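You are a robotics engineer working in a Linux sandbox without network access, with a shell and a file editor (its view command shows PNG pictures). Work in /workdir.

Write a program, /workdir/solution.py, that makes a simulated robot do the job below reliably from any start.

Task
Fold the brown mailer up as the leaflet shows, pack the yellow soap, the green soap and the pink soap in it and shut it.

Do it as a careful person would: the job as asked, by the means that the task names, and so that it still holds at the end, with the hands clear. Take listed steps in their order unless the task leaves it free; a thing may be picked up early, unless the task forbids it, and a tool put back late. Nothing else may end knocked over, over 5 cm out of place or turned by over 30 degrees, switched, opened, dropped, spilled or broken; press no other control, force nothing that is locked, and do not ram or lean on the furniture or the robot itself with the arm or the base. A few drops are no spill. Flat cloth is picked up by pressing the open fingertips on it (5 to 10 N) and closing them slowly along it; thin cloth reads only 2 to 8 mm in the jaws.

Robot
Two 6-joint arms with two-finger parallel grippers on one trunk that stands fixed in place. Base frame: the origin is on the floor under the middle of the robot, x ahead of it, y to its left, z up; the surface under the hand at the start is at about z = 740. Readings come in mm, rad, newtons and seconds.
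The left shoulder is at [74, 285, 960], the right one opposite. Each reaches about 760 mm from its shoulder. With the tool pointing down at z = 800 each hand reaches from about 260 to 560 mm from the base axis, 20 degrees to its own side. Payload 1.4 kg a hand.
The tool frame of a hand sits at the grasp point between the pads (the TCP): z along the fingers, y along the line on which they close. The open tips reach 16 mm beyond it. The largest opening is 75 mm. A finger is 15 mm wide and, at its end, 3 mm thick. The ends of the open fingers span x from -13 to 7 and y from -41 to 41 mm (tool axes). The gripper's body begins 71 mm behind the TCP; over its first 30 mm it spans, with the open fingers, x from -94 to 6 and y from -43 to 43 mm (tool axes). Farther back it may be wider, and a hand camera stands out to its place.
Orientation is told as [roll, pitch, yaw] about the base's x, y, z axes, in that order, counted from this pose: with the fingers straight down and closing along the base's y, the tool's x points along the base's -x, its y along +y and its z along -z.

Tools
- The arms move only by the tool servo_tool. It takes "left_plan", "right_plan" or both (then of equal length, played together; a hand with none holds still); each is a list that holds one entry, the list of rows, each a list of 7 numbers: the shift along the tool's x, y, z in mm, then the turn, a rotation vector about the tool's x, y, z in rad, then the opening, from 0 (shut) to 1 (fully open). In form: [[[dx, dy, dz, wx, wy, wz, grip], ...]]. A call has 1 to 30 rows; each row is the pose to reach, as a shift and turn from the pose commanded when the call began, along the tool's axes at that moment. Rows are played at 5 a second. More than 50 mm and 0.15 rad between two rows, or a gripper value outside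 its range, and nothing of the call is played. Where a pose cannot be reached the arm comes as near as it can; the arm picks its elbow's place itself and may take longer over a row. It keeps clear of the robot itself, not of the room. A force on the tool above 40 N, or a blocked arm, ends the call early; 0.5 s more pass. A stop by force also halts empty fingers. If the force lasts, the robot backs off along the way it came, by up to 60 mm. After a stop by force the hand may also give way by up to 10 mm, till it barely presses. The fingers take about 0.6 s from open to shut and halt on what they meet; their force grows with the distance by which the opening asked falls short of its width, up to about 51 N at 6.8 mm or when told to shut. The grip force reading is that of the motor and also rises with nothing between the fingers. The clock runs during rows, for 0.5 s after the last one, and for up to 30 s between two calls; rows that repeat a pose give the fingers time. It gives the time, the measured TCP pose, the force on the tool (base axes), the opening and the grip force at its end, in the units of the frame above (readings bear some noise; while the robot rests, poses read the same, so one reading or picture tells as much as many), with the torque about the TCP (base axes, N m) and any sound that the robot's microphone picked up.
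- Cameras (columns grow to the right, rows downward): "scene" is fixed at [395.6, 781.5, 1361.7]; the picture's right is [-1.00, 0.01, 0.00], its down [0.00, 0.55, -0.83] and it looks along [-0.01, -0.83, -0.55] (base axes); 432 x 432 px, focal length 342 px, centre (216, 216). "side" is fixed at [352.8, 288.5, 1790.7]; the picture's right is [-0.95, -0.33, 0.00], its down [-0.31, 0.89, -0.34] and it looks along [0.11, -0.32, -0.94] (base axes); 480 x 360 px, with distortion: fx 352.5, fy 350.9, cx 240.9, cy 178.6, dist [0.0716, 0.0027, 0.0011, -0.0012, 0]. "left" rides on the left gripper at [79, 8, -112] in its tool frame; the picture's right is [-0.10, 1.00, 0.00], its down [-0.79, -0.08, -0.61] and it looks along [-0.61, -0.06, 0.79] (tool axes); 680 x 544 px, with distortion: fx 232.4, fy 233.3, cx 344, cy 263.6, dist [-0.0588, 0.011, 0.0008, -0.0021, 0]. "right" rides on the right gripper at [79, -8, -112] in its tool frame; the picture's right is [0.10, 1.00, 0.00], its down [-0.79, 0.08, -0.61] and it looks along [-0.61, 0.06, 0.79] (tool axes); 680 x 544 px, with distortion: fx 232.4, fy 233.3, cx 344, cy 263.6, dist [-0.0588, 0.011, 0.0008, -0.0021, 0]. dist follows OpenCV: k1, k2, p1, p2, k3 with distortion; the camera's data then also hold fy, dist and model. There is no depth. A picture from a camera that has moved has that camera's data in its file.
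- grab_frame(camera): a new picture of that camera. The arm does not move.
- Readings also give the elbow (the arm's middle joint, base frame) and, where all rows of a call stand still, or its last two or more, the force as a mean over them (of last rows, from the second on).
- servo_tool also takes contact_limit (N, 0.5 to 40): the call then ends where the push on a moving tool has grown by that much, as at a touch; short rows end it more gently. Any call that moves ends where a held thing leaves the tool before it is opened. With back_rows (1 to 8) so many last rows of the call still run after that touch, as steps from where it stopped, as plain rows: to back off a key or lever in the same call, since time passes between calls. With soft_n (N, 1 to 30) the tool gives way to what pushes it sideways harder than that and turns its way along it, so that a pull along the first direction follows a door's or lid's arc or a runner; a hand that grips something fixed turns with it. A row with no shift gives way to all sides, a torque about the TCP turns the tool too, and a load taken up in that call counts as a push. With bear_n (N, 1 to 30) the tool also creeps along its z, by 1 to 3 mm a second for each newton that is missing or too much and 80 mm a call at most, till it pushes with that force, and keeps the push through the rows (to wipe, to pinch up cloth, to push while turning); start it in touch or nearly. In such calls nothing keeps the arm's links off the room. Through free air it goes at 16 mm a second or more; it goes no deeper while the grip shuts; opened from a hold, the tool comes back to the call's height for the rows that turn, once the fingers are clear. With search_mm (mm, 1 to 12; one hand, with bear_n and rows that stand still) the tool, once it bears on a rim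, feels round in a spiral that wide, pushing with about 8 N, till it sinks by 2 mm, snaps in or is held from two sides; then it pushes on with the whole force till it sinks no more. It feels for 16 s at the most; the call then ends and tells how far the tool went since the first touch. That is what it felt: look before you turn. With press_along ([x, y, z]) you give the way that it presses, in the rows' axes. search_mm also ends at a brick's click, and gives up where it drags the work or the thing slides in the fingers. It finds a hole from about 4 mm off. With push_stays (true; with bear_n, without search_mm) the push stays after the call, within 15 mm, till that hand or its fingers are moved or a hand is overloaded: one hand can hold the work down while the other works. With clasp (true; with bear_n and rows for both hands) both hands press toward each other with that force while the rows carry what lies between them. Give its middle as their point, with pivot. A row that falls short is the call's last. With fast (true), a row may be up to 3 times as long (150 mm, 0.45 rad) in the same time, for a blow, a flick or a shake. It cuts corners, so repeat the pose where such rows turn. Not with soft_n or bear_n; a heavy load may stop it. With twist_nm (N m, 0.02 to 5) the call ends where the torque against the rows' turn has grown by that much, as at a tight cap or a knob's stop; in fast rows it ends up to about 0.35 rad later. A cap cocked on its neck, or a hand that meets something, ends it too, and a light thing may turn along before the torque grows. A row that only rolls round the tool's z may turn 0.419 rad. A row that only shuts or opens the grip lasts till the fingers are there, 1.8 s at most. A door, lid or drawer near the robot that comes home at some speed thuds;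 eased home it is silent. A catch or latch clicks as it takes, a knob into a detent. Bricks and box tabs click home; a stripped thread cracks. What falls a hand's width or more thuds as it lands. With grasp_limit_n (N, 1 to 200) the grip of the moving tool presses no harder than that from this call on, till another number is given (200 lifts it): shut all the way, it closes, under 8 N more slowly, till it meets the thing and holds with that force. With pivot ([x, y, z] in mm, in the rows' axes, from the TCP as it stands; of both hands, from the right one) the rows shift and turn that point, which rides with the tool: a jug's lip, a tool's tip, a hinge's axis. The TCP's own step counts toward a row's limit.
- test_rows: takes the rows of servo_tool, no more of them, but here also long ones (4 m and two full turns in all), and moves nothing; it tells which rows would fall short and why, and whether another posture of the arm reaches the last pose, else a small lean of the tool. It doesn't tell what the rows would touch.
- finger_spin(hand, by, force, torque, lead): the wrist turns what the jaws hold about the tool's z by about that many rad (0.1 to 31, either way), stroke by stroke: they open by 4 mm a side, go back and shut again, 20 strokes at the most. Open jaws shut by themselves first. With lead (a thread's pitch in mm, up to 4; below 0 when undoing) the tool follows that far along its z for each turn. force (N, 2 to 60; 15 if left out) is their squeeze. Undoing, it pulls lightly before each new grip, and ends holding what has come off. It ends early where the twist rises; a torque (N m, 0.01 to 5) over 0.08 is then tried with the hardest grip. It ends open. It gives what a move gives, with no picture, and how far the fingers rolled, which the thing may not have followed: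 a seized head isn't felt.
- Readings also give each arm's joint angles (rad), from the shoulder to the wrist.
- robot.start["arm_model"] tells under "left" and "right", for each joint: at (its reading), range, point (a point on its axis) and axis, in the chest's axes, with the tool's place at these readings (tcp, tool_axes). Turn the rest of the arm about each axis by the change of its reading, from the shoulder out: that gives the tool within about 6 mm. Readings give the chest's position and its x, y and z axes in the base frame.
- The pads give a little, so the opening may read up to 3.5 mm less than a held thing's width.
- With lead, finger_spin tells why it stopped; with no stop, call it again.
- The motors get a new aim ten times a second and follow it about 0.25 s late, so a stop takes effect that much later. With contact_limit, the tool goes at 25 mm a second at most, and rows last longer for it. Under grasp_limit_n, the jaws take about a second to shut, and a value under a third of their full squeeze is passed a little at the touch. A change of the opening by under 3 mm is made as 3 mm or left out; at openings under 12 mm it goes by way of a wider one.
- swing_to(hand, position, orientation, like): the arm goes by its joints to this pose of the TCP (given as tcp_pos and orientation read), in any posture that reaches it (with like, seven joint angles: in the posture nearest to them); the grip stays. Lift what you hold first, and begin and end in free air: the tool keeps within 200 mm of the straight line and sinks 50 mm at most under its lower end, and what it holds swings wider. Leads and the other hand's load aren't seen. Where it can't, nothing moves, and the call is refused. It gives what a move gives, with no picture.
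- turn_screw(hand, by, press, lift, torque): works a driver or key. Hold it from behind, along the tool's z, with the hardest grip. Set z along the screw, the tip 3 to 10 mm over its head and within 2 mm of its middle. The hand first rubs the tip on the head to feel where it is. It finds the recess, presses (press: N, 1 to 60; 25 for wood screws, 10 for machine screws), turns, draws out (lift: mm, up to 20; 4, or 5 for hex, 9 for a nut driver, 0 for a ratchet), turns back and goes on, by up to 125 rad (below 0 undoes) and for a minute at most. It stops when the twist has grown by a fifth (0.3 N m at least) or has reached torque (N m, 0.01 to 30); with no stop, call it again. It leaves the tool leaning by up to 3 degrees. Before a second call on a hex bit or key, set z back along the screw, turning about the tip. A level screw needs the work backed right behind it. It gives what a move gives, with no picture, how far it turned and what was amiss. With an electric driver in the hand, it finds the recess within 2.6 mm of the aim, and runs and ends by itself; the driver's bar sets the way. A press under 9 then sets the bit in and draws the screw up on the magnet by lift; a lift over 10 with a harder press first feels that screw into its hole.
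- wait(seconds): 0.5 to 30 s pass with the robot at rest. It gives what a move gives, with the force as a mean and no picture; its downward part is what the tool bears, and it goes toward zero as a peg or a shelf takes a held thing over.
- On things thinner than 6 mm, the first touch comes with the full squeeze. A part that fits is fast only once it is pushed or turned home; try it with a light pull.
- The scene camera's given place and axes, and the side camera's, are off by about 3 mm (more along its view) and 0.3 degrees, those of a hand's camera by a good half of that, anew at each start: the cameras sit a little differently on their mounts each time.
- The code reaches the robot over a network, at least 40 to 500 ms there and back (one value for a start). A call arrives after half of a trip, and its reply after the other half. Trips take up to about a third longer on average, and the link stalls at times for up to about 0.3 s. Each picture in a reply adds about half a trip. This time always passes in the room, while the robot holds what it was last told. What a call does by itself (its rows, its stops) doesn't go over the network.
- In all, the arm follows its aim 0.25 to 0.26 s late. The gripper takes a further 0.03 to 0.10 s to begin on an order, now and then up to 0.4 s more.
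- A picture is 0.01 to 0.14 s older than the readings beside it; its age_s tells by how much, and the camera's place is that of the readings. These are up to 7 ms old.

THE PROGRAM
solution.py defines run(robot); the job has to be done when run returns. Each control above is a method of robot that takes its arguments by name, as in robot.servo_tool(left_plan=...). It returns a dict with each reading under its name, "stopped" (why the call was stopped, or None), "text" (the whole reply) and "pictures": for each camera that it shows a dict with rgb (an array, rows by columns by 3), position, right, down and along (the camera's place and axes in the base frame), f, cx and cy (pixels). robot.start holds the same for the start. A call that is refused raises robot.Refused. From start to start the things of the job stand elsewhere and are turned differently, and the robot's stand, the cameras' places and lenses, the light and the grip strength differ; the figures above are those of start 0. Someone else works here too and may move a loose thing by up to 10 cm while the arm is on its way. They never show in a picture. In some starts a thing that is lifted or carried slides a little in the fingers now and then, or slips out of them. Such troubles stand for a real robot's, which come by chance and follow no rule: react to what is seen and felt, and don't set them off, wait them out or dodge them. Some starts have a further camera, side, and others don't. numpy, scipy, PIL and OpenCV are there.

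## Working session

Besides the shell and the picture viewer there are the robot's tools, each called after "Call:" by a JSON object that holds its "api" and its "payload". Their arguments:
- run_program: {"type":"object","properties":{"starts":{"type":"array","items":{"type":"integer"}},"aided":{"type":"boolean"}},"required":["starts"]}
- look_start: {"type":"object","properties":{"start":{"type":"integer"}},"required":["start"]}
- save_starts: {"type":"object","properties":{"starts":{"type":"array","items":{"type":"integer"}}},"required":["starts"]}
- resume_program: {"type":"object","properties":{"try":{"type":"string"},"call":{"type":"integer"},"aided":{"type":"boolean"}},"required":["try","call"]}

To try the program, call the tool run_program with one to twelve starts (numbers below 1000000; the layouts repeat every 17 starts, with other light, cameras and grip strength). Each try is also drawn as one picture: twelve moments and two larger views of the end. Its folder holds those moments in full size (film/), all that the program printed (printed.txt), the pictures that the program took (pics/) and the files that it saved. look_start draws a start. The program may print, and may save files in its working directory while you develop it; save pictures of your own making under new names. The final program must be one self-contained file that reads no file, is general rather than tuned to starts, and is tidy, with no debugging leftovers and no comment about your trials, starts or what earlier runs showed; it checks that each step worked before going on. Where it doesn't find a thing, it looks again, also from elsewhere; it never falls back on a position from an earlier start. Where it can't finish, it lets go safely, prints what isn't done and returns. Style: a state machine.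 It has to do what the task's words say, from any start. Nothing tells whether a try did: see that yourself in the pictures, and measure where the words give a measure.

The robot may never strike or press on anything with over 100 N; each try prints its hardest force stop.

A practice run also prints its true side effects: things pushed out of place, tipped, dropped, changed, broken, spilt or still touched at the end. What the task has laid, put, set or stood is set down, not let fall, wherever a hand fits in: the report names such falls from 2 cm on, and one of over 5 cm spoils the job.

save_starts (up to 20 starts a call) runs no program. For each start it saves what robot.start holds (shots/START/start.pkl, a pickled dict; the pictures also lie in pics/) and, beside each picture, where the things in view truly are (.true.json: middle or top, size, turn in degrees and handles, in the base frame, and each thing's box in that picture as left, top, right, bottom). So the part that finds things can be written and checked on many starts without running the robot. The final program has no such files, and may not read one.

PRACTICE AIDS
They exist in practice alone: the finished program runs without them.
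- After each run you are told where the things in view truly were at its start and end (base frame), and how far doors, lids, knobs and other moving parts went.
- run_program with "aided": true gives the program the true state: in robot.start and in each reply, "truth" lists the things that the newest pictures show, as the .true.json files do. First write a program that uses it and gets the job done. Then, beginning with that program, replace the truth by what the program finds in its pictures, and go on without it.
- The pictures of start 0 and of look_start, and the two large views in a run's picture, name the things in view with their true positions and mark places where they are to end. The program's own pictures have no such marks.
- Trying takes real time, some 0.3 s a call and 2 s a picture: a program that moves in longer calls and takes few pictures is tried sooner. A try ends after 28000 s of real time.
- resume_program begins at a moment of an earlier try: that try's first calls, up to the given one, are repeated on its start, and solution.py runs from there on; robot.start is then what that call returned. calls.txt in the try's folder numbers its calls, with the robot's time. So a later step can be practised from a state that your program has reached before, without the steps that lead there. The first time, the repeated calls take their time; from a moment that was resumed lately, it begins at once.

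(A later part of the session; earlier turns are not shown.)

```bash
cd /workdir; ls; ls dev runs | head -120; wc -l dev/*.py
```

```text
dev
pics
runs
shots
solution.py
start0
tmp
tools.py
dev:
__pycache__
clear.pkl
core.py
dbg.py
dry.py
exp.py
job.py
lab.py
last.sh
model.py
ops.py
outline.py
plan.py
show.py
st_a.pkl
st_b.pkl
st_c.pkl
st_d.pkl
st_e.pkl
st_t.pkl
t1.py
t2.py
t3.py
t4.py
t5.py
t6.py
t7.py
t8.py
t9.py
track.py

runs:
002_start0
003_start0
004_start0
005_start0
006_start0
007_start0
008_start0
009_start0
010_start0
011_start0
012_start0
013_start0
014_start0
015_start0
016_start0
017_start0
018_start0
019_start0
020_start0
021_start0
022_start0
023_start0
024_start0
025_start0
026_start0
027_start0
028_start0
029_start0
030_start0
031_start0
032_start0
033_start0
034_start0
035_start0
036_start0
037_start0
038_start0
039_start0
040_start0
041_start0
042_start0
043_start0
044_start0
045_start0
046_start0
047_start0
  208 dev/core.py
   29 dev/dbg.py
   40 dev/dry.py
   12 dev/exp.py
  126 dev/job.py
   73 dev/lab.py
   95 dev/model.py
  118 dev/ops.py
   46 dev/outline.py
   52 dev/plan.py
   11 dev/show.py
   12 dev/t1.py
   37 dev/t2.py
   18 dev/t3.py
   21 dev/t4.py
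    8 dev/t5.py
   13 dev/t6.py
   12 dev/t7.py
   18 dev/t8.py
   26 dev/t9.py
  156 dev/track.py
 1131 total
```

```bash
cd /workdir/dev; cat core.py model.py
```

```text
import copy
import numpy as np, cv2
from scipy.spatial.transform import Rotation as Rot

R_DOWN = np.diag([-1.0, 1.0, -1.0])
EX, EY, EZ = np.eye(3)
rad, deg = np.radians, np.degrees

def vec(*a): return np.array(a, float)
def unit(v): return np.asarray(v, float) / np.linalg.norm(v)
def rotv(w):
    return cv2.Rodrigues(np.asarray(w, float).reshape(3))[0]
def logr(R): return Rot.from_matrix(R).as_rotvec()
def pose(R=None, p=(0, 0, 0)):
    T = np.eye(4)
    if R is not None: T[:3, :3] = R
    T[:3, 3] = p
    return T
def inv(T): return pose(T[:3, :3].T, -T[:3, :3].T @ T[:3, 3])
def apply(T, P): return np.asarray(P, float) @ T[:3, :3].T + T[:3, 3]
def hinge(point, axis, ang):
    R = rotv(np.asarray(axis, float) * ang)
    return pose(R, np.asarray(point, float) - R @ np.asarray(point, float))
def from_rpy(o): return Rot.from_euler('xyz', o).as_matrix() @ R_DOWN
def to_rpy(R): return Rot.from_matrix(R @ R_DOWN.T).as_euler('xyz')
def between(A, B, t):
    return pose(A[:3, :3] @ rotv(t * logr(A[:3, :3].T @ B[:3, :3])), A[:3, 3] + t * (B[:3, 3] - A[:3, 3]))
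def gap(A, B):
    return np.linalg.norm(A[:3, 3] - B[:3, 3]), np.linalg.norm(logr(A[:3, :3].T @ B[:3, :3]))

class Kin:
    USED = [0, 1, 3, 4, 5, 6]
    def __init__(s, m, chest=(0, 0, 960)):
        u = s.USED
        s.at = np.array(m['at'])[u]; s.lo, s.hi = np.array(m['range'])[u].T
        s.pt = np.array(m['point'])[u] + chest
        s.ax = np.array([unit(a) for a in np.array(m['axis'])[u]])
        U, _, V = np.linalg.svd(np.array(m['tool_axes']).T)
        s.T0 = pose(U @ V, np.array(m['tcp']) + chest)
    def chain(s, q):
        T = np.eye(4); P = []; A = []
        for i in range(6):
            P.append(apply(T, s.pt[i])); A.append(T[:3, :3] @ s.ax[i])
            T = T @ hinge(s.pt[i], s.ax[i], q[i] - s.at[i])
        return T @ s.T0, np.array(P), np.array(A)
    def fk(s, q): return s.chain(q)[0]
    def ik(s, goal, q0, n=40):
        q = np.array(q0, float)
        for _ in range(n):
            T, P, A = s.chain(q)
            e = np.r_[goal[:3, 3] - T[:3, 3], 200 * logr(goal[:3, :3] @ T[:3, :3].T)]
            if np.linalg.norm(e) < 0.2: break
            J = np.vstack([np.cross(A, T[:3, 3] - P).T, 200 * A.T])
            d = np.linalg.solve(J.T @ J + 100 * np.eye(6), J.T @ e)
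            q = np.clip(q + d * min(1, 0.4 / np.abs(d).max()), s.lo, s.hi)
        return q, np.linalg.norm(e)

def arm_ik(side, T):
    """Joint angles for a tool pose, and the least margin (rad) to a joint limit; None if out of reach."""
    sg = 1.0 if side == 'left' else -1.0
    x, z = T[:3, 0], T[:3, 2]
    w = T[:3, 3] - 44.0 * x - 166.3 * z - vec(60, 300 * sg, 960)
    az = np.arctan2(w[1], w[0])
    er, et = vec(np.cos(az), np.sin(az), 0), vec(-np.sin(az), np.cos(az), 0)
    d = unit(vec(z @ er, z[2]))
    r, h = np.hypot(w[0], w[1]) - 20 - 74 * d[0], w[2] - 74 * d[1]
    L1, L2, off = 264.0, np.hypot(245, 60), np.arctan2(60, 245)
    D = np.hypot(r, h)
    if D > L1 + L2 - 1 or D < 60: return None, -1.0
    up = np.arctan2(h, r) + np.arccos((L1**2 + D**2 - L2**2) / (2 * L1 * D))
    inner = np.arccos((L1**2 + L2**2 - D**2) / (2 * L1 * L2))
    q2, q3 = np.pi / 2 - up, np.pi - inner + off
    q4 = (np.pi / 2 - q2 - q3) - np.arctan2(d[1], d[0])
    q4 = (q4 + np.pi) % (2 * np.pi) - np.pi
    lean = np.arcsin(np.clip(z @ et, -1, 1))
    a5 = -d[1] * er + d[0] * EZ
    roll = np.arctan2(np.cross(-a5, x) @ z, -a5 @ x)
    q = vec(-sg * az, q2, q3, q4, np.pi / 2 + sg * lean, -sg * roll)
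    lo, hi = vec(-2.58, -1.53, 0.035, -1.535, 0.035, -2.059), vec(3.02, 2.06, 3.05, 1.535, 3.106, 2.059)
    return q, float(min((q - lo).min(), (hi - q).min(), q3 - off))

SIDES = ('left', 'right')

def arm_points(side, T):
    """Shoulder, elbow, knee and wrist, and the six joint axes; None if the pose is out of reach."""
    q, _ = arm_ik(side, T)
    if q is None: return None
    sg = 1.0 if side == 'left' else -1.0
    er = vec(np.cos(q[0]), -sg * np.sin(q[0]), 0)
    shoulder = vec(60, 300 * sg, 960) + 20 * er
    elbow = shoulder + 264 * (np.sin(q[1]) * er + np.cos(q[1]) * EZ)
    a = np.pi / 2 - q[1] - q[2] - q[3]
    wrist = apply(T, (-44, 0, -166.3)); knee = wrist - 74 * (np.cos(a) * er + np.sin(a) * EZ)
    et = np.cross(EZ, er)
    return np.array([shoulder - 20 * er, shoulder, elbow, knee, wrist, wrist]), np.array([EZ, et, et, et, np.cos(a) * EZ - np.sin(a) * er, T[:3, 2]])

STIFF = vec(330, 600, 400, 25, 13, 14) * 1000   # N mm a rad, of the six joints

def leaning(side, T, force, point):
    """The pose to command so that the tool stays at T while it pushes with that force at that point of itself."""
    joints = arm_points(side, T)
    if joints is None: return T
    P, A = joints
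    turn = np.cross(A, apply(T, point) - P) @ force / STIFF
    for p, a, t in zip(P[::-1], A[::-1], turn[::-1]): T = hinge(p, a, t) @ T
    return T

def arm_balls(side, T, width=75.0):
    """The arm as balls (x, y, z, radius), or None if the pose is out of reach."""
    joints = arm_points(side, T)
    if joints is None: return None
    sg = 1.0 if side == 'left' else -1.0
    (_, _, elbow, knee, wrist, _), out = joints[0], joints[1][4]
    w = width / 2
    hand = [(-44, 0, -115, 35), (88, 8 * sg, -118, 21), (35, 0, -120, 12)]
    for s in (-1, 1):
        hand += [(0, s * w, 6, 12), (-10, s * (w + 4), -16, 18), (-22, s * (w + 10), -42, 24), (-72, s * (w + 8), -62, 20),
                 (-72, s * 22, -78, 28), (-14, s * 22, -78, 28)]
    hand = np.array(hand, float); hand[:, :3] = apply(T, hand[:, :3])
    arm = [(*wrist, 37), (*(wrist + 66 * out), 37), (*(wrist + 33 * out), 37), (*knee, 53)]
    arm += [(*(knee + t * (elbow - knee)), 40) for t in (0.25, 0.5, 0.75)]
    return np.vstack([hand, arm])

def body_gap(A):
    """How far the balls keep from the plate that carries the arms."""
    if A is None: return -999.0
    d = np.maximum(np.abs(A[:, :3] - (0, 0, 866)) - (146, 420, 26), 0)
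    return float((np.linalg.norm(d, axis=1) - A[:, 3]).min())

def balls_gap(A, B):
    if A is None or B is None: return -999.0
    return float((np.linalg.norm(A[:, None, :3] - B[None, :, :3], axis=2) - A[:, None, 3] - B[None, :, 3]).min())

class Cam:
    def __init__(s, d):
        s.rgb = d.get('rgb'); s.p = np.array(d['position'], float)
        U, _, V = np.linalg.svd(np.array([d['right'], d['down'], d['along']], float).T)
        s.R = U @ V
        s.f = vec(d['f'], d.get('fy', d['f'])); s.c = vec(d['cx'], d['cy'])
        s.dist = np.array(d.get('dist', [0] * 5), float)
    def placed(s, T):
        c = copy.copy(s); c.R, c.p = T[:3, :3].copy(), T[:3, 3].copy()
        return c
    def project(s, P):
        Q = (np.asarray(P, float) - s.p) @ s.R
        z = np.maximum(Q[..., 2], 1e-3)
        x, y = Q[..., 0] / z, Q[..., 1] / z
        k1, k2, p1, p2, k3 = s.dist
        r2 = np.minimum(x * x + y * y, 9)
        k = 1 + r2 * (k1 + r2 * (k2 + r2 * k3))
        return np.stack([x * k + 2 * p1 * x * y + p2 * (r2 + 2 * x * x), y * k + p1 * (r2 + 2 * y * y) + 2 * p2 * x * y], -1) * s.f + s.c
    def rays(s, uv):
        K = np.array([[s.f[0], 0, s.c[0]], [0, s.f[1], s.c[1]], [0, 0, 1]])
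        n = cv2.undistortPointsIter(np.asarray(uv, float).reshape(-1, 1, 2), K, s.dist, None, None, (3, 20, 1e-6)).reshape(-1, 2)
        return np.c_[n, np.ones(len(n))] @ s.R.T
    def on_plane(s, uv, z):
        d = s.rays(uv)
        return s.p + d * ((z - s.p[2]) / d[:, 2:])

class Rig:
    def __init__(s, robot):
        s.robot = robot; s.take(robot.start)
        s.cmd = {h: s.tcp(h) for h in SIDES}
        s.grip = {h: min(1.0, s.last[h + '_gripper_width'] / 74.9) for h in SIDES}
    def take(s, r):
        if 'left_tcp_pos' in r: s.last = r
        if 'truth' in r: s.truth = {t['name'].replace('brown mailer ', ''): t for t in r['truth']}
        return r
    def tcp(s, h): return pose(from_rpy(s.last[h + '_orientation']), s.last[h + '_tcp_pos'])
    def force(s, h): return np.array(s.last.get(h + '_mean force', s.last[h + '_wrist_force']))
    def width(s, h): return s.last[h + '_gripper_width']
    def wait(s, t=0.5): return s.take(s.robot.wait(seconds=t))
    def snap(s, name): return Cam(s.take(s.robot.grab_frame(camera=name))['pictures'][name])
    def swing(s, h, T):
        q, _ = arm_ik(h, T)
        r = s.take(s.robot.swing_to(hand=h, position=T[:3, 3].tolist(), orientation=to_rpy(T[:3, :3]).tolist(), like=np.insert(q, 2, 0).tolist()))
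        s.cmd[h] = T.copy()
        return r
    def rows(s, plans, **kw):
        n = max(len(p) for p in plans.values())
        for k in range(0, n, 30):
            args = {}
            for h, p in plans.items():
                p = (p + [p[-1]] * n)[k:min(n, k + 30)]
                B = inv(s.cmd[h])
                args[h + '_plan'] = [[[*map(float, (B @ T)[:3, 3]), *map(float, logr((B @ T)[:3, :3])), float(g)] for T, g in p]]
            r = s.take(s.robot.servo_tool(**args, **kw))
            for h, p in plans.items():
                s.cmd[h], s.grip[h] = p[min(len(p), k + 30) - 1]
                if r['stopped'] or h + ' hand out of reach' in r['text']: s.cmd[h] = s.tcp(h)
            if r['stopped'] or 'hand out of reach' in r['text']: break
        return r
    def path(s, h, goals, grip=None, step=30.0, turn=0.13, hold=0):
        g = s.grip[h] if grip is None else grip
        out = []; A = s.cmd[h]
        for B in (goals if isinstance(goals, list) else [goals]):
            d, a = gap(A, B)
            n = max(1, int(np.ceil(max(d / step, a / turn) - 1e-6)))
            out += [(between(A, B, (i + 1) / n), g) for i in range(n)]
            A = B
        return out + [out[-1]] * hold
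    def go(s, h, goals, grip=None, step=30.0, turn=0.13, hold=0, **kw):
        return s.rows({h: s.path(h, goals, grip, step, turn, hold)}, **kw)
    def jaws(s, h, g, **kw): return s.rows({h: [(s.cmd[h], g)]}, **kw)

def tool(p, z=(0, 0, -1), x=(-1, 0, 0)):
    z = unit(z); x = np.asarray(x, float); x = unit(x - (x @ z) * z)
    return pose(np.c_[x, np.cross(z, x), z], p)
from core import *
from scipy.spatial import ConvexHull

HALF = 1.5          # half the card's thickness

def _mirror(pts): return pts + [(-x, y) for x, y in reversed(pts)]
def _panels():
    tuck = [(83, 214.1), (83, 251), (81.3, 259.4), (76.6, 266.6), (69.4, 271.3), (61, 273)]
    P = {'base': (None, None, None, [(98.3, -51.5), (98.3, 51.5), (-98.3, 51.5), (-98.3, -51.5)]),
         'front': ('base', (0, -51.5), (-1, 0), _mirror([(95, -51.5), (95, -115.5), (12, -115.5), (10, -109), (5, -104.8)])),
         'back': ('base', (0, 51.5), (1, 0), _mirror([(95, 51.5), (95, 114.8)])),
         'lid': ('back', (0, 114.8), (1, 0), _mirror([(86.5, 114.8), (86.5, 214.1)])),
         'tuck': ('lid', (0, 214.1), (1, 0), _mirror(tuck))}
    ear = [(95, 55.5), (139, 55.5), (143.2, 60), (143.2, 97), (117.5, 111.5), (95, 112.8)]
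    wing = [(86.5, 117.7), (95, 118.7), (103, 121.3), (112, 126.5), (122, 135), (132, 147), (141, 160), (141, 189.5), (86.5, 209)]
    for s, k in ((-1, 'L'), (1, 'R')):
        side = lambda pts, f=1: [(s * x, f * y) for x, y in pts]
        both = lambda pts: side(pts) + side(pts[::-1], -1)
        ax = (0, -s)
        P['fear' + k] = ('front', (s * 95, 0), ax, side(ear, -1))
        P['bear' + k] = ('back', (s * 95, 0), ax, side(ear))
        P['wing' + k] = ('lid', (s * 86.5, 0), ax, side(wing))
        P['outer' + k] = ('base', (s * 98.3, 0), ax, both([(98.3, 53.4), (161.3, 53.4)]))
        P['top' + k] = ('outer' + k, (s * 161.3, 0), ax, both([(161.3, 49.4), (168.1, 49.2)]))
        P['inner' + k] = ('top' + k, (s * 168.1, 0), ax, both([(168.1, 49.2), (230.5, 46.6)]))
    return P

PANELS = _panels()
NAMES = list(PANELS)
IDX = {n: i for i, n in enumerate(NAMES)}
PARENT = [IDX.get(PANELS[n][0], -1) for n in NAMES]
PIVOT = np.array([(*(PANELS[n][1] or (0, 0)), 0) for n in NAMES], float)
AXIS = np.array([(*(PANELS[n][2] or (0, 0)), 0) for n in NAMES], float)
POLY = [np.array([(x, y, 0) for x, y in PANELS[n][3]], float) for n in NAMES]
MOVES = np.eye(len(NAMES), dtype=bool)      # MOVES[i, j]: hinge j moves panel i
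for _i, _p in enumerate(PARENT):
    if _p >= 0: MOVES[_i] |= MOVES[_p]
ATLAS = np.full((840, 1000), 255, np.uint8)  # panel number at each half millimetre of the flat blank
for _i, _p in enumerate(POLY):
    cv2.fillPoly(ATLAS, [np.round((_p[:, :2] + (250, 130)) * 32).astype(np.int32)], _i, shift=4)

def panel_at(P):
    u = np.clip(np.round((P[..., 0] + 250) * 2), 0, 999).astype(int)
    v = np.clip(np.round((P[..., 1] + 130) * 2), 0, 839).astype(int)
    return ATLAS[v, u]

def _samples(step=4.0):
    """Points on the panels' rims: place, outward normal, panel, and the hinge it lies on (0 for a cut edge)."""
    out = []
    for i, poly in enumerate(POLY):
        for a, b in zip(poly, np.roll(poly, -1, 0)):
            n = max(1, int(round(np.linalg.norm(b - a) / step)))
            o = np.cross(unit(b - a), EZ)
            if panel_at((a + b) / 2 - o) != i: o = -o
            for t in (np.arange(n) + 0.5) / n:
                p = a + t * (b - a); j = int(panel_at(p + 1.2 * o))
                if j == 255 or (PARENT[j] != i and PARENT[i] != j): out.append((*p, *o, i, 0))
                elif PARENT[j] == i: out.append((*p, *o, i, j))
    for s in (-1, 1):
        for y in (-7, -2.4, 2.4, 7):
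            out += [(s * 89.2, y, 0, s, 0, 0, 0, 0), (s * 94.2, y, 0, -s, 0, 0, 0, 0)]
        out += [(s * 91.7, 11, 0, 0, -1, 0, 0, 0), (s * 91.7, -11, 0, 0, 1, 0, 0, 0)]
    out = np.array(out)
    return out[:, :3], out[:, 3:6], out[:, 6].astype(int), out[:, 7].astype(int)
RIM_P, RIM_OUT, RIM_PANEL, RIM_HINGE = _samples()

def frames(T, ang):
    F = [T]
    for i in range(1, len(NAMES)):
        F.append(F[PARENT[i]] @ hinge(PIVOT[i], AXIS[i], ang[i]))
    return np.array(F)

def cast(F, eye, P):
    """For rays from eye through P: the nearest panel met (-1: none) and where (1 = at P)."""
    R, t = F[:, :3, :3], F[:, :3, 3]
    e = np.einsum('kji,kj->ki', R, eye - t)
    d = np.einsum('kji,nj->kni', R, P - eye)
    s = -e[:, None, 2] / np.where(np.abs(d[..., 2]) < 1e-9, 1e-9, d[..., 2])
    hit = (panel_at(e[:, None] + s[..., None] * d) == np.arange(len(F))[:, None]) & (s > 0)
    return np.where(hit, s, np.inf)

def hand_parts(width):
    """Convex pieces of a gripper, as corner points in its tool frame."""
    box = lambda x, y, z: np.array([(a, b, c) for a in x for b in y for c in z], float)
    ring = lambda r, z: np.array([(-44 + r * np.cos(a), r * np.sin(a), c) for a in np.arange(12) * np.pi / 6 for c in z])
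    parts = []
    for s in (-1, 1):
        w = s * width / 2
        neck = box((-25.5, 6.8), (w, w + 7.2 * s), [-12])
        parts.append(np.vstack([box((-3.5, 6.5), (w, w + 2.2 * s), [16.5]), box((-13, 6.6), (w, w + 4 * s), [6]), neck]))
        parts.append(np.vstack([neck, box((-55, 7), (w, w + 22 * s), [-47]), box((-62, 7), (w, w + 24 * s), [-60])]))
        parts.append(np.vstack([box((-55, -50), (w, w + 20 * s), [-46]), box((-94, -50), (w, w + 22 * s), (-58, -72))]))
        parts.append(box((-94, 7), (w - 30 * s, w + 25 * s), (-59, -73)))
    parts += [box((-94, 7), (-44, 44), (-72, -92)), ring(31, (-92, -215)), box((-20, 90), (-14, 14), (-124, -100))]
    return parts
```

```bash
cd /workdir/dev; cat lab.py job.py ops.py exp.py
```

```text
from dbg import *
TIP=vec(1.5,0,18)
def tipose(p,z=(0,0,-1),x=(0,-1,0),tip=TIP):
    T=tool(p,z,x); T[:3,3]-=T[:3,:3]@tip; return T
def lean(az,tilt):
    """tool z that points down, tilted by tilt degrees toward azimuth az (box frame, 0=+X, 90=+Y)"""
    return vec(np.sin(rad(tilt))*np.cos(rad(az)),np.sin(rad(tilt))*np.sin(rad(az)),-np.cos(rad(tilt)))
class Lab(Rig):
    def __init__(s,robot):
        s.ang=np.zeros(NH); s.M=None; s.n=0; s.calls=0; s.rec=[]
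        super().__init__(robot); s.fix={h:np.eye(4) for h in SIDES}; s.sag={h:np.eye(4) for h in SIDES}; s.shots=[]; s.mount={h:nominal_mount(h) for h in SIDES}
    def take(s,r):
        super().take(r); s.calls+=1
        for line in r['text'].split('\n'):
            if not line.startswith(('stops so','left_','right_','time_s','chest','taken','left joints allow','right joints allow')) or 'short' in line: log('   >',line)
        if 'truth' in r:
            T,s.ang=true_state(s.truth,s.ang)
            if T is not None: s.M=T
        return r
    def rows(s,plans,**kw):
        r=super().rows(plans,**kw)
        if 'left_joint angles' in r:
            s.rec.append(dict(cmd=dict(s.cmd),kw=kw,moved=list(plans),**{k:v for k,v in r.items() if k not in ('truth','pictures')})); pickle.dump(s.rec,open('rec.pkl','wb'))
        return r
    def dump(s,name):
        pickle.dump((s.cmd,s.grip,s.fix,s.ang,s.M,s.mount,s.calls,s.sag),open(f'/workdir/dev/st_{name}.pkl','wb')); log('DUMP',name,'call',s.calls-1+getattr(s,'c0',0))
    def load(s,name): s.mleft=s.mright=1; s.cmd,s.grip,s.fix,s.ang,s.M,s.mount,s.calls,s.sag=pickle.load(open(f'/workdir/dev/st_{name}.pkl','rb'))
    def W(s,h,T): return [s.W(h,t) for t in T] if isinstance(T,list) else s.sagged(h,inv(s.fix[h])@s.M@T)
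    def sagged(s,h,T): return pose(s.sag[h][:3,:3]@T[:3,:3],T[:3,3]+s.sag[h][:3,3])
    def settle(s,h): T=s.tcp(h); s.sag[h]=pose(s.cmd[h][:3,:3]@T[:3,:3].T,s.cmd[h][:3,3]-T[:3,3])
    def where(s,h,tip=TIP): return apply(inv(s.M)@s.fix[h]@s.tcp(h),tip)
    def hands(s): return {h:(s.tcp(h),s.width(h),s.fix[h]) for h in SIDES}
    def to(s,h,T,**k):
        G=s.W(h,T)
        for t in (G if isinstance(G,list) else [G]):
            if arm_ik(h,t)[1]<0: log('  unreachable',h,apply(inv(s.M),t[:3,3]),arm_ik(h,t))
        r=s.go(h,G,**k)
        return r
    def view(s,name):
        c=s.snap(name)
        if name in SIDES:
            if s.width(name)>74 and not getattr(s,'m'+name,0):
                m,q=find_mount(name,c,s.width(name)); log('  mount',name,m[:3,3],round(q,2))
                if q>.6: s.mount[name]=m; setattr(s,'m'+name,1)
            c=c.placed(s.tcp(name)@s.mount[name])
        return View(c,s.hands(),name if name in SIDES else None,s.fix.get(name))
    def calib(s,h,big=False):
        v=s.view(h)
        r=fit([v],s.M,s.ang,np.zeros(6),np.zeros(NH),[[5,5,5,.06,.06,.06] if big else [3,3,3,.025,.025,.025]],(24,16,10,6,4,3) if big else (12,8,5,3))
        s.fix[h]=v.fix
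        log('  calib',h,r['x'][-6:-3],deg(r['x'][-3:]),'hit',r['hit'].sum().round(),'/',r['seen'].sum())
        s.keep(v); return v
    def keep(s,v):
        imsave(f'v{s.n:02d}.png',overlay(v,s.M,s.ang,1)); s.n+=1
    def pic(s,*names):
        for n in names: s.keep(s.view(n))
    def say(s,tag,*hs):
        log(tag,' '.join(f"{h[0]}:{s.where(h)} F{s.M[:3,:3].T@s.force(h)} w{s.width(h):.1f}" for h in hs),'|',tstr(s.truth))
    def pin(s,h,p,z=(0,0,-1),x=(0,-1,0),n=8):
        s.to(h,tipose([p[0],p[1],6],z,x),grip=0)
        kw={} 
        r=s.rows({h:[(s.cmd[h],0)]*8},bear_n=n,push_stays=True,press_along=(s.cmd[h][:3,:3].T@vec(0,0,-1)).tolist())
        s.cmd[h]=s.tcp(h)
        return r
    def ts(s): return ' '.join(x for x in tstr(s.truth).split() if not x.endswith('=0') and not x.endswith('=-0'))
    def rep(s,tag,h,tip=TIP):
        s.calib(h); log(tag,h[0],s.where(h,tip),'F',s.M[:3,:3].T@s.force(h),'w',s.width(h),s.ts())
    def park(s,h):
        sg=1 if h=='left' else -1
        s.go(h,tool([300,330*sg,960],x=(-1,0,0)),step=45)
M0=pose(rotv(EZ*rad(-105)),(371,-9,741.5))
def check(L,R,wl=0,wr=30,M=M0):
    A=arm_balls('left',M@L,wl); print('L',deg(arm_ik('left',M@L)[1]),[(round(deg(arm_ik('right',M@r)[1])),round(balls_gap(A,arm_balls('right',M@r,wr))),round(body_gap(arm_balls('right',M@r,wr)))) for r in R])
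from lab import *
HAND={1:'right',-1:'left'}
def side(s,T):
    """A pose that was laid out for the right hand, mirrored for the left if s<0."""
    if isinstance(T,list): return [side(s,t) for t in T]
    return T if s>0 else np.diag([-1.,1,1,1])@T@np.diag([1.,-1,1,1])
def up(T,dz,dx=0,dy=0): return pose(None,(dx,dy,dz))@T
FWD=(0,-1,0); OUT=(1,0,0)
def pad(w): return vec(1.5,-w/2,18)       # tip of the outer finger of the right hand, camera to the front
class Job(Lab):
    def __init__(s,robot):
        super().__init__(robot); s.data=[]; s.dry=type(robot).__name__=='Fake'
        if s.dry: robot.job=s
    def mv(s,sd,T,grip=None,step=45,turn=0.14,**k):
        return s.to(HAND[sd],side(sd,T),grip=None if grip is None else grip/75,step=step,turn=turn,**k)
    def here(s,sd):
        h=HAND[sd]; T=s.cmd[h]; S=s.sag[h]
        return side(sd,inv(s.M)@s.fix[h]@pose(S[:3,:3].T@T[:3,:3],T[:3,3]-S[:3,3]))
    def push(s,sd,T,F,tip=TIP):
        """Laid-out pose -> the pose to ask for so that the tool pushes with F there."""
        m=vec(sd,1,1)
        return side(sd,inv(s.M)@leaning(HAND[sd],s.M@side(sd,T),s.M[:3,:3]@(m*F),vec(1,sd,1)*tip))
    def real(s,sd): return side(sd,inv(s.M)@s.fix[HAND[sd]]@s.tcp(HAND[sd]))
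    def expect(s,**k):
        if s.dry:
            for n,v in k.items(): s.ang[IDX[n]]=rad(v)
    def note(s,tag):
        if s.dry: s.robot.tag=tag
        else: log(f"== {tag} t={s.last['time_s']:.0f} call={s.calls-1}")
    def look(s,sd,tag='',big=False,tip=TIP,free=False):
        if s.dry: return
        h=HAND[sd]
        if free: s.settle(h)
        v=s.view(h); before=s.fix[h].copy()
        r=fit([v],s.M,s.ang,np.zeros(6),np.zeros(NH),[[5,5,5,.06,.06,.06] if big else [3,3,3,.025,.025,.025]],(24,16,10,6,4,3) if big else (12,8,5,3))
        s.fix[h]=v.fix; s.keep(v)
        pickle.dump(dict(h=h,cam=v.cam,hands=s.hands(),before=before,M=s.M,ang=s.ang,truth=s.truth,tag=tag),open(f'd{s.n-1:02d}.pkl','wb'))
        log(f'v{s.n-1:02d}',tag,h[0],apply(s.real(sd),tip),'F',s.M[:3,:3].T@s.force(h),f'w{s.width(h):.0f}',f"hit{r['hit'].sum()/max(1,r['seen'].sum()):.2f}",'d',np.linalg.norm(r['x'][-6:-3]).round(1),*(['sag',s.sag[h][:3,3]] if free else []),s.ts())
    def stay(s,t):
        if not s.dry: s.wait(t)
    # ---- holding
    def pinpose(s,x,y,tilt=30): return tipose([x,y,1.5],lean(180,tilt),OUT,vec(5,0,17))
    def pin(s,sd,x,y,w=60,depth=11,tilt=30,via=[]):
        T=s.pinpose(x,y,tilt)
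        s.mv(sd,via+[up(T,14)],grip=w)
        s.mv(sd,up(T,-depth),step=9)
    def unpin(s,sd,dz=16): return [up(s.real(sd),dz)]
    def drag(s,sd,goal):
        """The hand is pinning lightly: slide the blank to goal."""
        h=HAND[sd]; want=goal@inv(s.M)@s.fix[h]@s.tcp(h); want=inv(s.fix[h])@want
        press=s.cmd[h][2,3]-s.tcp(h)[2,3]
        s.go(h,up(want,press),step=20,turn=0.08)
        if s.dry: s.M=goal
    # ---- walls
    def pry(s,sd,y,hinge_x=95,L=48.2,to=54,name=None):
        P=lambda x,z: tipose([x,y,z],lean(180,10),FWD,pad(30))
        x0=hinge_x+L
        s.mv(sd,P(x0+5,25),grip=30); s.look(sd,'pry',tip=pad(30))
        s.mv(sd,[P(x0+4,4),P(x0+4,-4),P(x0-15,-4)],step=7)
        s.mv(sd,[P(hinge_x+(L-16)*np.cos(rad(a)),(L-3.5)*np.sin(rad(a))-1) for a in np.arange(0,to+1,4.5)],step=8)
        s.look(sd,'pried',tip=pad(30))
        s.mv(sd,up(s.real(sd),8,22))
    def rod(s,e,a,x,r=45,off=0,tilt=56,az=180):
        p=apply(hinge((0,e*51.5,0),e*EX,rad(a)),(x,e*(51.5+r),-off))
        return tipose(p,lean(az,tilt),FWD)
    def overfold(s,sd,e,to=146,via=[]):
        w='back' if e>0 else 'front'; s.note(w+' over')
        R=lambda a,x,r=45,off=6: s.rod(e,a,x,r=r,off=off,az=180 if e>0 else np.interp(a,[50,130],[180,150]))
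        s.mv(sd,via+[R(28,170,34)],grip=0); s.look(sd,'rod')
        s.mv(sd,[R(28,110,34),R(33,84,34),R(55,80,36),R(75,78,40)]+[R(a,76) for a in np.linspace(95,to,5)],step=14)
        s.expect(**{w:to}); s.look(sd,w+' over'); s.stay(5)
        s.mv(sd,[R(a,76) for a in np.arange(to,74,-15)]+[R(72,180,off=10)],step=25); s.expect(**{w:88}); s.look(sd,w+' set')
    def start(s):
        s.note('start')
        s.rows({h:s.path(h,tool([300,sg*300,940]),step=45) for h,sg in (('left',1),('right',-1))})
        s.mv(-1,up(s.pinpose(0,0),90)); s.look(-1,'first',True)
        s.pin(-1,0,0,75,5)
        s.drag(-1,pose(rotv(EZ*rad(-90)),(s.M[0,3]-5,10,741.5))); s.look(-1,'dragged',True)
    def back1(s):
        s.note('back1')
        s.pin(-1,60,70,via=s.unpin(-1)); s.look(-1,'pinned')
        s.mv(1,tipose([150,72,90],x=FWD)); s.look(1,'first',True)
        s.pry(1,72); s.expect(bearR=20)
        s.pin(-1,70,-15,50,via=s.unpin(-1),tilt=35)
    def lift(s,sd,e):
        w='back' if e>0 else 'front'; ear=w[0]+'earR'; s.note(w+' lift')
        R=lambda *a,**k: s.rod(e,*a,r=30 if e>0 else 40,**k)
        s.mv(sd,[up(R(0,165),25)],grip=0); s.look(sd,'rod')
        s.mv(sd,[R(0,155,off=-2),R(0,104,off=-2)],step=12); s.expect(**{ear:35})
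        s.mv(sd,[R(a,x,off=o) for a,x,o in ((12,98,0),(25,88,3),(40,80,5),(55,78,7),(70,78,8),(85,78,8))],step=12)
        s.expect(**{w:80,ear:15}); s.look(sd,w+' up'); s.stay(2)
        s.mv(sd,[R(85,170,off=12)]); s.expect(**{w:43}); s.look(sd,w+' set')
    def outward(s):
        s.note('outward')
        if s.M[0,3]<350:
            s.mv(-1,up(s.here(-1),6))
            s.drag(-1,pose(rotv(EZ*rad(-90)),(358,10,741.5))); s.look(-1,'dragged',True)
    def front1(s):
        s.note('front1')
        s.pin(-1,60,-70,via=s.unpin(-1))
        s.mv(1,[tipose([175,0,50],lean(180,30),FWD)])
        s.pry(1,-72); s.expect(fearR=20)
        s.pin(-1,70,10,50,via=s.unpin(-1),tilt=35)
    def walls2(s):
        s.note('walls2')
        s.pin(-1,200,0,75,via=s.unpin(-1,25),depth=13); s.look(-1,'pin2')
        s.overfold(1,1,via=[s.rod(1,0,195,r=-60,off=-35),s.rod(1,28,195,34)]); s.overfold(1,-1,via=[s.rod(1,40,195),s.rod(-1,28,195,34)])
    # ---- two hands
    def both(s,fn,grip=None,step=45,turn=0.14,hands=(1,-1),hold=0,**k):
        G={}
        for sd in hands:
            T=fn(sd) if callable(fn) else fn
            G[HAND[sd]]=s.W(HAND[sd],side(sd,T if isinstance(T,list) else [T]))
        return s.both_w(G,grip,step,turn,hold,**k)
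    def both_w(s,G,grip=None,step=45,turn=0.14,hold=0,**k):
        plans={h:[] for h in G}; A={h:s.cmd[h] for h in G}; g0={h:s.grip[h] for h in G}
        for i in range(len(next(iter(G.values())))):
            n=max(1,*[int(np.ceil(max(gap(A[h],G[h][i])[0]/step,gap(A[h],G[h][i])[1]/turn)-1e-6)) for h in G])
            for h in G:
                if arm_ik(h,G[h][i])[1]<0: log('  unreachable',h,i,G[h][i][:3,3])
                if isinstance(grip,list): gs=np.linspace(g0[h],grip[i]/75,n+1)[1:]; g0[h]=gs[-1]
                else: gs=[s.grip[h] if grip is None else grip/75]*n
                plans[h]+=[(between(A[h],G[h][i],(j+1)/n),gs[j]) for j in range(n)]; A[h]=G[h][i]
        return s.rows({h:p+[p[-1]]*hold for h,p in plans.items()},**k)
    def looks(s,*a,**k):
        for sd in (1,-1): s.look(sd,*a,**k)
from job import *
c,n=lambda a:np.cos(rad(a)),lambda a:np.sin(rad(a))
def pin(s,sd,x,y,w,tilt=30,lift=True,f=20):
    T=s.pinpose(x,y,tilt)
    s.mv(sd,(s.unpin(sd,22) if lift else [])+[up(T,12)],grip=w); s.look(sd,'near',True,free=True)
    s.mv(sd,[up(T,0),between(up(T,-f/2),s.push(sd,T,vec(0,0,-f)),.5)],step=9); s.look(sd,'pinned')
def drag(s,goal,first=False):
    s.note('drag')
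    turn=logr(goal[:3,:3]@s.M[:3,:3].T)[2]
    u=rotv(-EZ*0)@EX
    P=lambda z,f=0: (lambda sd: s.push(sd,tipose([110,20,z],lean(180,8),FWD),vec(0,0,-f)))
    if first:
        s.both(P(110),grip=75); s.looks('first',True,free=True)
    s.both(P(18),grip=0); s.looks('low',free=True)
    s.both(lambda sd:[P(1.5)(sd),P(-1,4)(sd)],step=8)
    M0=s.M.copy(); G={}
    for sd in (1,-1):
        G[HAND[sd]]=[]
        for t in (.25,.5,.75,1):
            s.M=between(M0,goal,t); G[HAND[sd]].append(s.W(HAND[sd],side(sd,P(-1,4)(sd))))
        G[HAND[sd]]+=[s.W(HAND[sd],side(sd,P(z)(sd))) for z in (-1,0.5,2,3.5,5,7,30)]
    s.M=goal if s.dry else M0
    s.both_w(G,step=12,turn=.06); s.looks('dragged',True,free=True)

def tips(s,y,tip,pts):
    """pts: x, z, tilt, force x, force z"""
    return lambda sd:[s.push(sd,tipose([x,y,z],lean(180,t),FWD,tip),vec(F[0],0,F[1]) if F else np.zeros(3),tip) for x,z,t,*F in pts]

def pry(s,sd,y,x0,L,rise=30):
    tip=pad(30); X=x0+L; k=dict(hands=(sd,))
    s.both(tips(s,y,tip,[(X+7,70,10),(X+7,16,10)]),grip=30,**k); s.look(sd,'pry',tip=tip,free=True)
    s.both(tips(s,y,tip,[(X+6,3,10),(X+6,-1,10,0,-3),(X,-1,10,-5,-3)]+[(x0+np.sqrt(L*L-z*z),z-2,10,-5,0) for z in np.arange(4,rise+1,4)]+[(X+8,rise,10),(X+8,14,20)]),step=7,**k)
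    s.look(sd,'pried',tip=tip,free=True)
def ear(s,sd,e,over=163):
    y=e*76; name=('bear' if e>0 else 'fear')+('R' if sd>0 else 'L'); s.note(name); tip=pad(30); k=dict(hands=(sd,))
    pry(s,sd,y,95,48.2,36); s.expect(**{name:20})
    A=lambda a: (95+48*c(a)-9*n(20),48*n(a)-9*c(20),20,-2*n(a)-1,1)
    E=lambda a,l,f: (95+l*c(a)+1.5*n(a),l*n(a)-1.5*c(a),np.interp(a,[90,150],[20,10]),-f*n(a),f*c(a))
    s.both(tips(s,y,tip,[(148,2,20)]+[A(a) for a in np.arange(13,71,8)]),step=10,**k); s.look(sd,'69',tip=tip)
    s.both(tips(s,y,tip,[E(78,37,2),E(88,36,2.5),E(100,36,2.5),E(115,36,3),E(130,36,3),E(145,36,4),E(over,36,4)]),step=12,**k); s.look(sd,'over',tip=tip)
    s.stay(5); s.both(tips(s,y,tip,[(62,30,10),(75,70,10)]),**k); s.expect(**{name:95}); s.look(sd,'off',tip=tip,free=True)
def pin2(s,sd,x,y,tilt=10,f=16,z=70,F=(0,0)):
    T=tipose([x,y,1.5],lean(180,tilt),FWD)
    s.mv(sd,[up(T,z)],grip=0); s.mv(sd,up(T,12)); s.look(sd,'near',True,free=True)
    s.mv(sd,[up(T,0),s.push(sd,up(T,-1),vec(*F,-f))],step=6); s.look(sd,'pinned')
def away(s,sd,z=70,x=60):
    T=s.real(sd); s.mv(sd,[up(T,10),up(T,z),up(T,z,x)])
def ears(s,e):
    pin2(s,-1,55,e*76); ear(s,1,e,152)
    pin2(s,1,55,e*76); away(s,-1,70,20)
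    ear(s,-1,e,152); away(s,1,65,10)
def G(e,a,tilt,l,r,back=0,dz=0,x=95):
    p=apply(hinge((0,e*51.5,0),e*EX,rad(a)),(x,e*(51.5+r),l))
    return up(tipose(p-back*lean(90,tilt),lean(90,tilt),FWD),dz)
def carry(s,poses,Ms,**k):
    M0=s.M; W={'left':[],'right':[]}
    for T,M in zip(poses,Ms):
        s.M=M
        for sd in (1,-1): W[HAND[sd]].append(s.W(HAND[sd],side(sd,T)))
    if not s.dry: s.M=M0
    s.both_w(W,**k)
def backwall(s,xc=405):
    s.note('backwall'); g1=lambda a,**k: G(1,a,a-5,14,22,**k); g2=lambda a,**k: G(1,a,a-50,28,16,**k)
    s.both(g1(0,back=50),grip=36); s.looks('above',free=True)
    s.both(g1(0),step=15); s.both(g1(0),grip=0); s.looks('gripped')
    s.both([g1(a,dz=-1) for a in np.linspace(5,50,10)],step=10,turn=.09); s.expect(back=50); s.looks('50'); s.pic('scene')
    for sd in (1,-1):
        s.mv(sd,g1(50),grip=24); s.mv(sd,[G(1,50,25,24,18),g2(50)]); s.look(sd,'regrip',free=True); s.mv(sd,g2(50),grip=0)
    goal=pose(rotv(EZ*rad(-90)),(xc,0,741.5))
    carry(s,[g2(50,dz=4),g2(50,dz=4),g2(50)],[s.M,goal,goal],step=15); s.looks('carried')
    s.both([g2(a,dz=-1) for a in np.linspace(55,97,8)],step=10,turn=.09); s.expect(back=95); s.looks('97'); s.pic('scene'); s.stay(4)
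    s.both([g2(a) for a in (85,72,58)]); s.expect(back=58); s.both(g2(58),grip=30); s.both(g2(58,back=45)); s.looks('free',free=True); s.pic('scene')
def flap(s,sd,front,along,pts,u=0,w=30,inner=False,pin=None):
    """pts: distance out, z, tilt, force out, force z; for the pad of the outer finger"""
    o,x=(-EY,EX) if front else (EX,-EY)
    tip=vec(1.5+min(u,10)*.4,(w/2 if front else -w/2)*(-1 if inner else 1),17.5); out=[]
    for d,z,t,*F in pts:
        z0=-EZ*c(t)-o*n(t); p=o*d+np.abs(x)*along
        T=tipose(p+z*EZ,z0*c(u)-x*n(u),x,tip)
        aim=o if pin is None else (p-pin)/((p-pin)@o)
        out.append(s.push(sd,T,aim*F[0]+EZ*F[1],tip) if F else T)
    s.tip=tip
    return out
def pin3(s,sd,T,f=22,z=80):
    s.mv(sd,[up(T,z)],grip=0); s.mv(sd,up(T,12)); s.look(sd,'near',True,free=True)
    s.mv(sd,[up(T,0),s.push(sd,up(T,-1),vec(0,0,-f))],step=6); s.look(sd,'pinned')
def frontwall(s,sd=1):
    s.note('frontwall'); pin=vec(-30,20,0)
    s.mv(sd,tipose([150,-120,100],x=OUT))
    pin3(s,-sd,tipose([32,20,1.5],(-n(24),n(3),-c(24)),(-c(121),-n(121),0)),28)
    X,u=28,0
    go=lambda pts,pin=None,**k: s.mv(sd,flap(s,sd,True,X,pts,u,pin=pin),**k); L=64; x0=51.5
    go([(122,70,10),(122,16,10)],grip=30); s.look(sd,'pry',True,tip=s.tip,free=True)
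    say=lambda k: s.dry or log(k,apply(s.here(sd),s.tip),apply(s.real(sd),s.tip),s.M[:3,:3].T@s.force(HAND[sd]))
    go([(120,3,10),(120,-4,10)],step=7,hold=2); say('down')
    go([(108,-3,10),(96,-1,10),(95,1,10)],step=6,hold=1); say('in')
    go([(95,z,10) for z in (2.5,4,6)]); say('lift')
    go([(x0+np.sqrt(L*L-(z-8)**2)-20,z,10) for z in np.arange(9,30,4)],step=11); say('more')
    go([(x0+np.sqrt(L*L-(z-8)**2)-20,z,10) for z in np.arange(33,50,4)],step=11); s.look(sd,'up',tip=s.tip)
    go([(124,52,10),(124,14,20)])
    s.expect(front=15); s.look(sd,'pried',tip=s.tip,free=True)
    if not s.dry and s.ang[IDX['front']]<.1: raise SystemExit
    X,u=48,20
    A=lambda a: (x0+L*c(a)-9*n(20),L*n(a)-9*c(20),20,-4*n(a)-1,1)
    E=lambda a,l,f: (x0+l*c(a)+1.5*n(a),l*n(a)-1.5*c(a),np.interp(a,[90,150],[20,10]),-f*n(a),f*c(a))
    go([(121,14,20),(120,2,20)]+[A(a) for a in np.arange(10,71,8)],step=10); s.expect(front=70); s.look(sd,'66',tip=s.tip)
    go([E(78,53,4),E(88,52,4.5),E(100,52,5),E(115,52,5.5)],step=12); s.look(sd,'115',tip=s.tip)
    go([E(130,52,6),E(143,52,7),E(152,52,7)],step=12); s.expect(front=152); s.look(sd,'over',tip=s.tip)
    s.stay(5); go([E(135,52,3),E(115,52,2),E(95,52,0),(66,55,20),(70,90,10)],step=20); s.expect(front=91); s.look(sd,'off',tip=s.tip,free=True)
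def earpose(a,z=44,l=36):
    d=vec(c(a),n(a),0)
    return tipose(vec(95,-51.5,z)+l*d,(0,0,-1),-d)
def frontear(s,sd,over=152):
    name='fear'+('R' if sd>0 else 'L'); s.note(name)
    s.mv(sd,[up(earpose(20),45)],grip=50); s.look(sd,'above',free=True)
    s.mv(sd,earpose(20),step=15); s.mv(sd,earpose(20),grip=0); s.expect(**{name:20}); s.look(sd,'gripped')
    s.mv(sd,[earpose(a) for a in np.linspace(30,over,13)],turn=.12); s.expect(**{name:over}); s.look(sd,'over'); s.stay(5)
    s.mv(sd,[earpose(a) for a in np.linspace(over,91,6)]); s.expect(**{name:91}); s.mv(sd,earpose(91),grip=24); s.mv(sd,up(earpose(91),45)); s.look(sd,'off',free=True)
from ops import *
def body(s):
    sd=1; X,u=28,0; L=64; x0=51.5
    go=lambda pts,**k: s.mv(sd,flap(s,sd,True,X,pts,u),**k)
    for t,pre in ((0,20),(5,20),(15,20),(20,20),(10,20),(-5,20),(0,14),(15,14),(0,26),(15,26)):
        go([(124,35,t),(122,16,t)],grip=30); s.settle('right'); v=s.view('right'); fit([v],s.M,s.ang,np.zeros(6),np.zeros(NH),[[3,3,3,.025,.025,.025]],(12,8,5,3)); s.fix['right']=v.fix
        go([(120,3,t),(120,-4,t)],step=7,hold=1); a=apply(s.real(sd),s.tip)
        go([(108,-3,t),(115.5-pre,-1,t),(115.5-pre,1,t)],step=6); b=apply(s.real(sd),s.tip); Fb=s.M[:3,:3].T@s.force('right')
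        go([(115.5-pre,z,t) for z in (3,6,9,13,17)]); s.pic('right')
        log(t,pre,a,b,Fb,apply(s.real(sd),s.tip),s.M[:3,:3].T@s.force('right'),s.ts()[:45])
def run(robot):
    s=Job(robot); s.load('t'); body(s)
```

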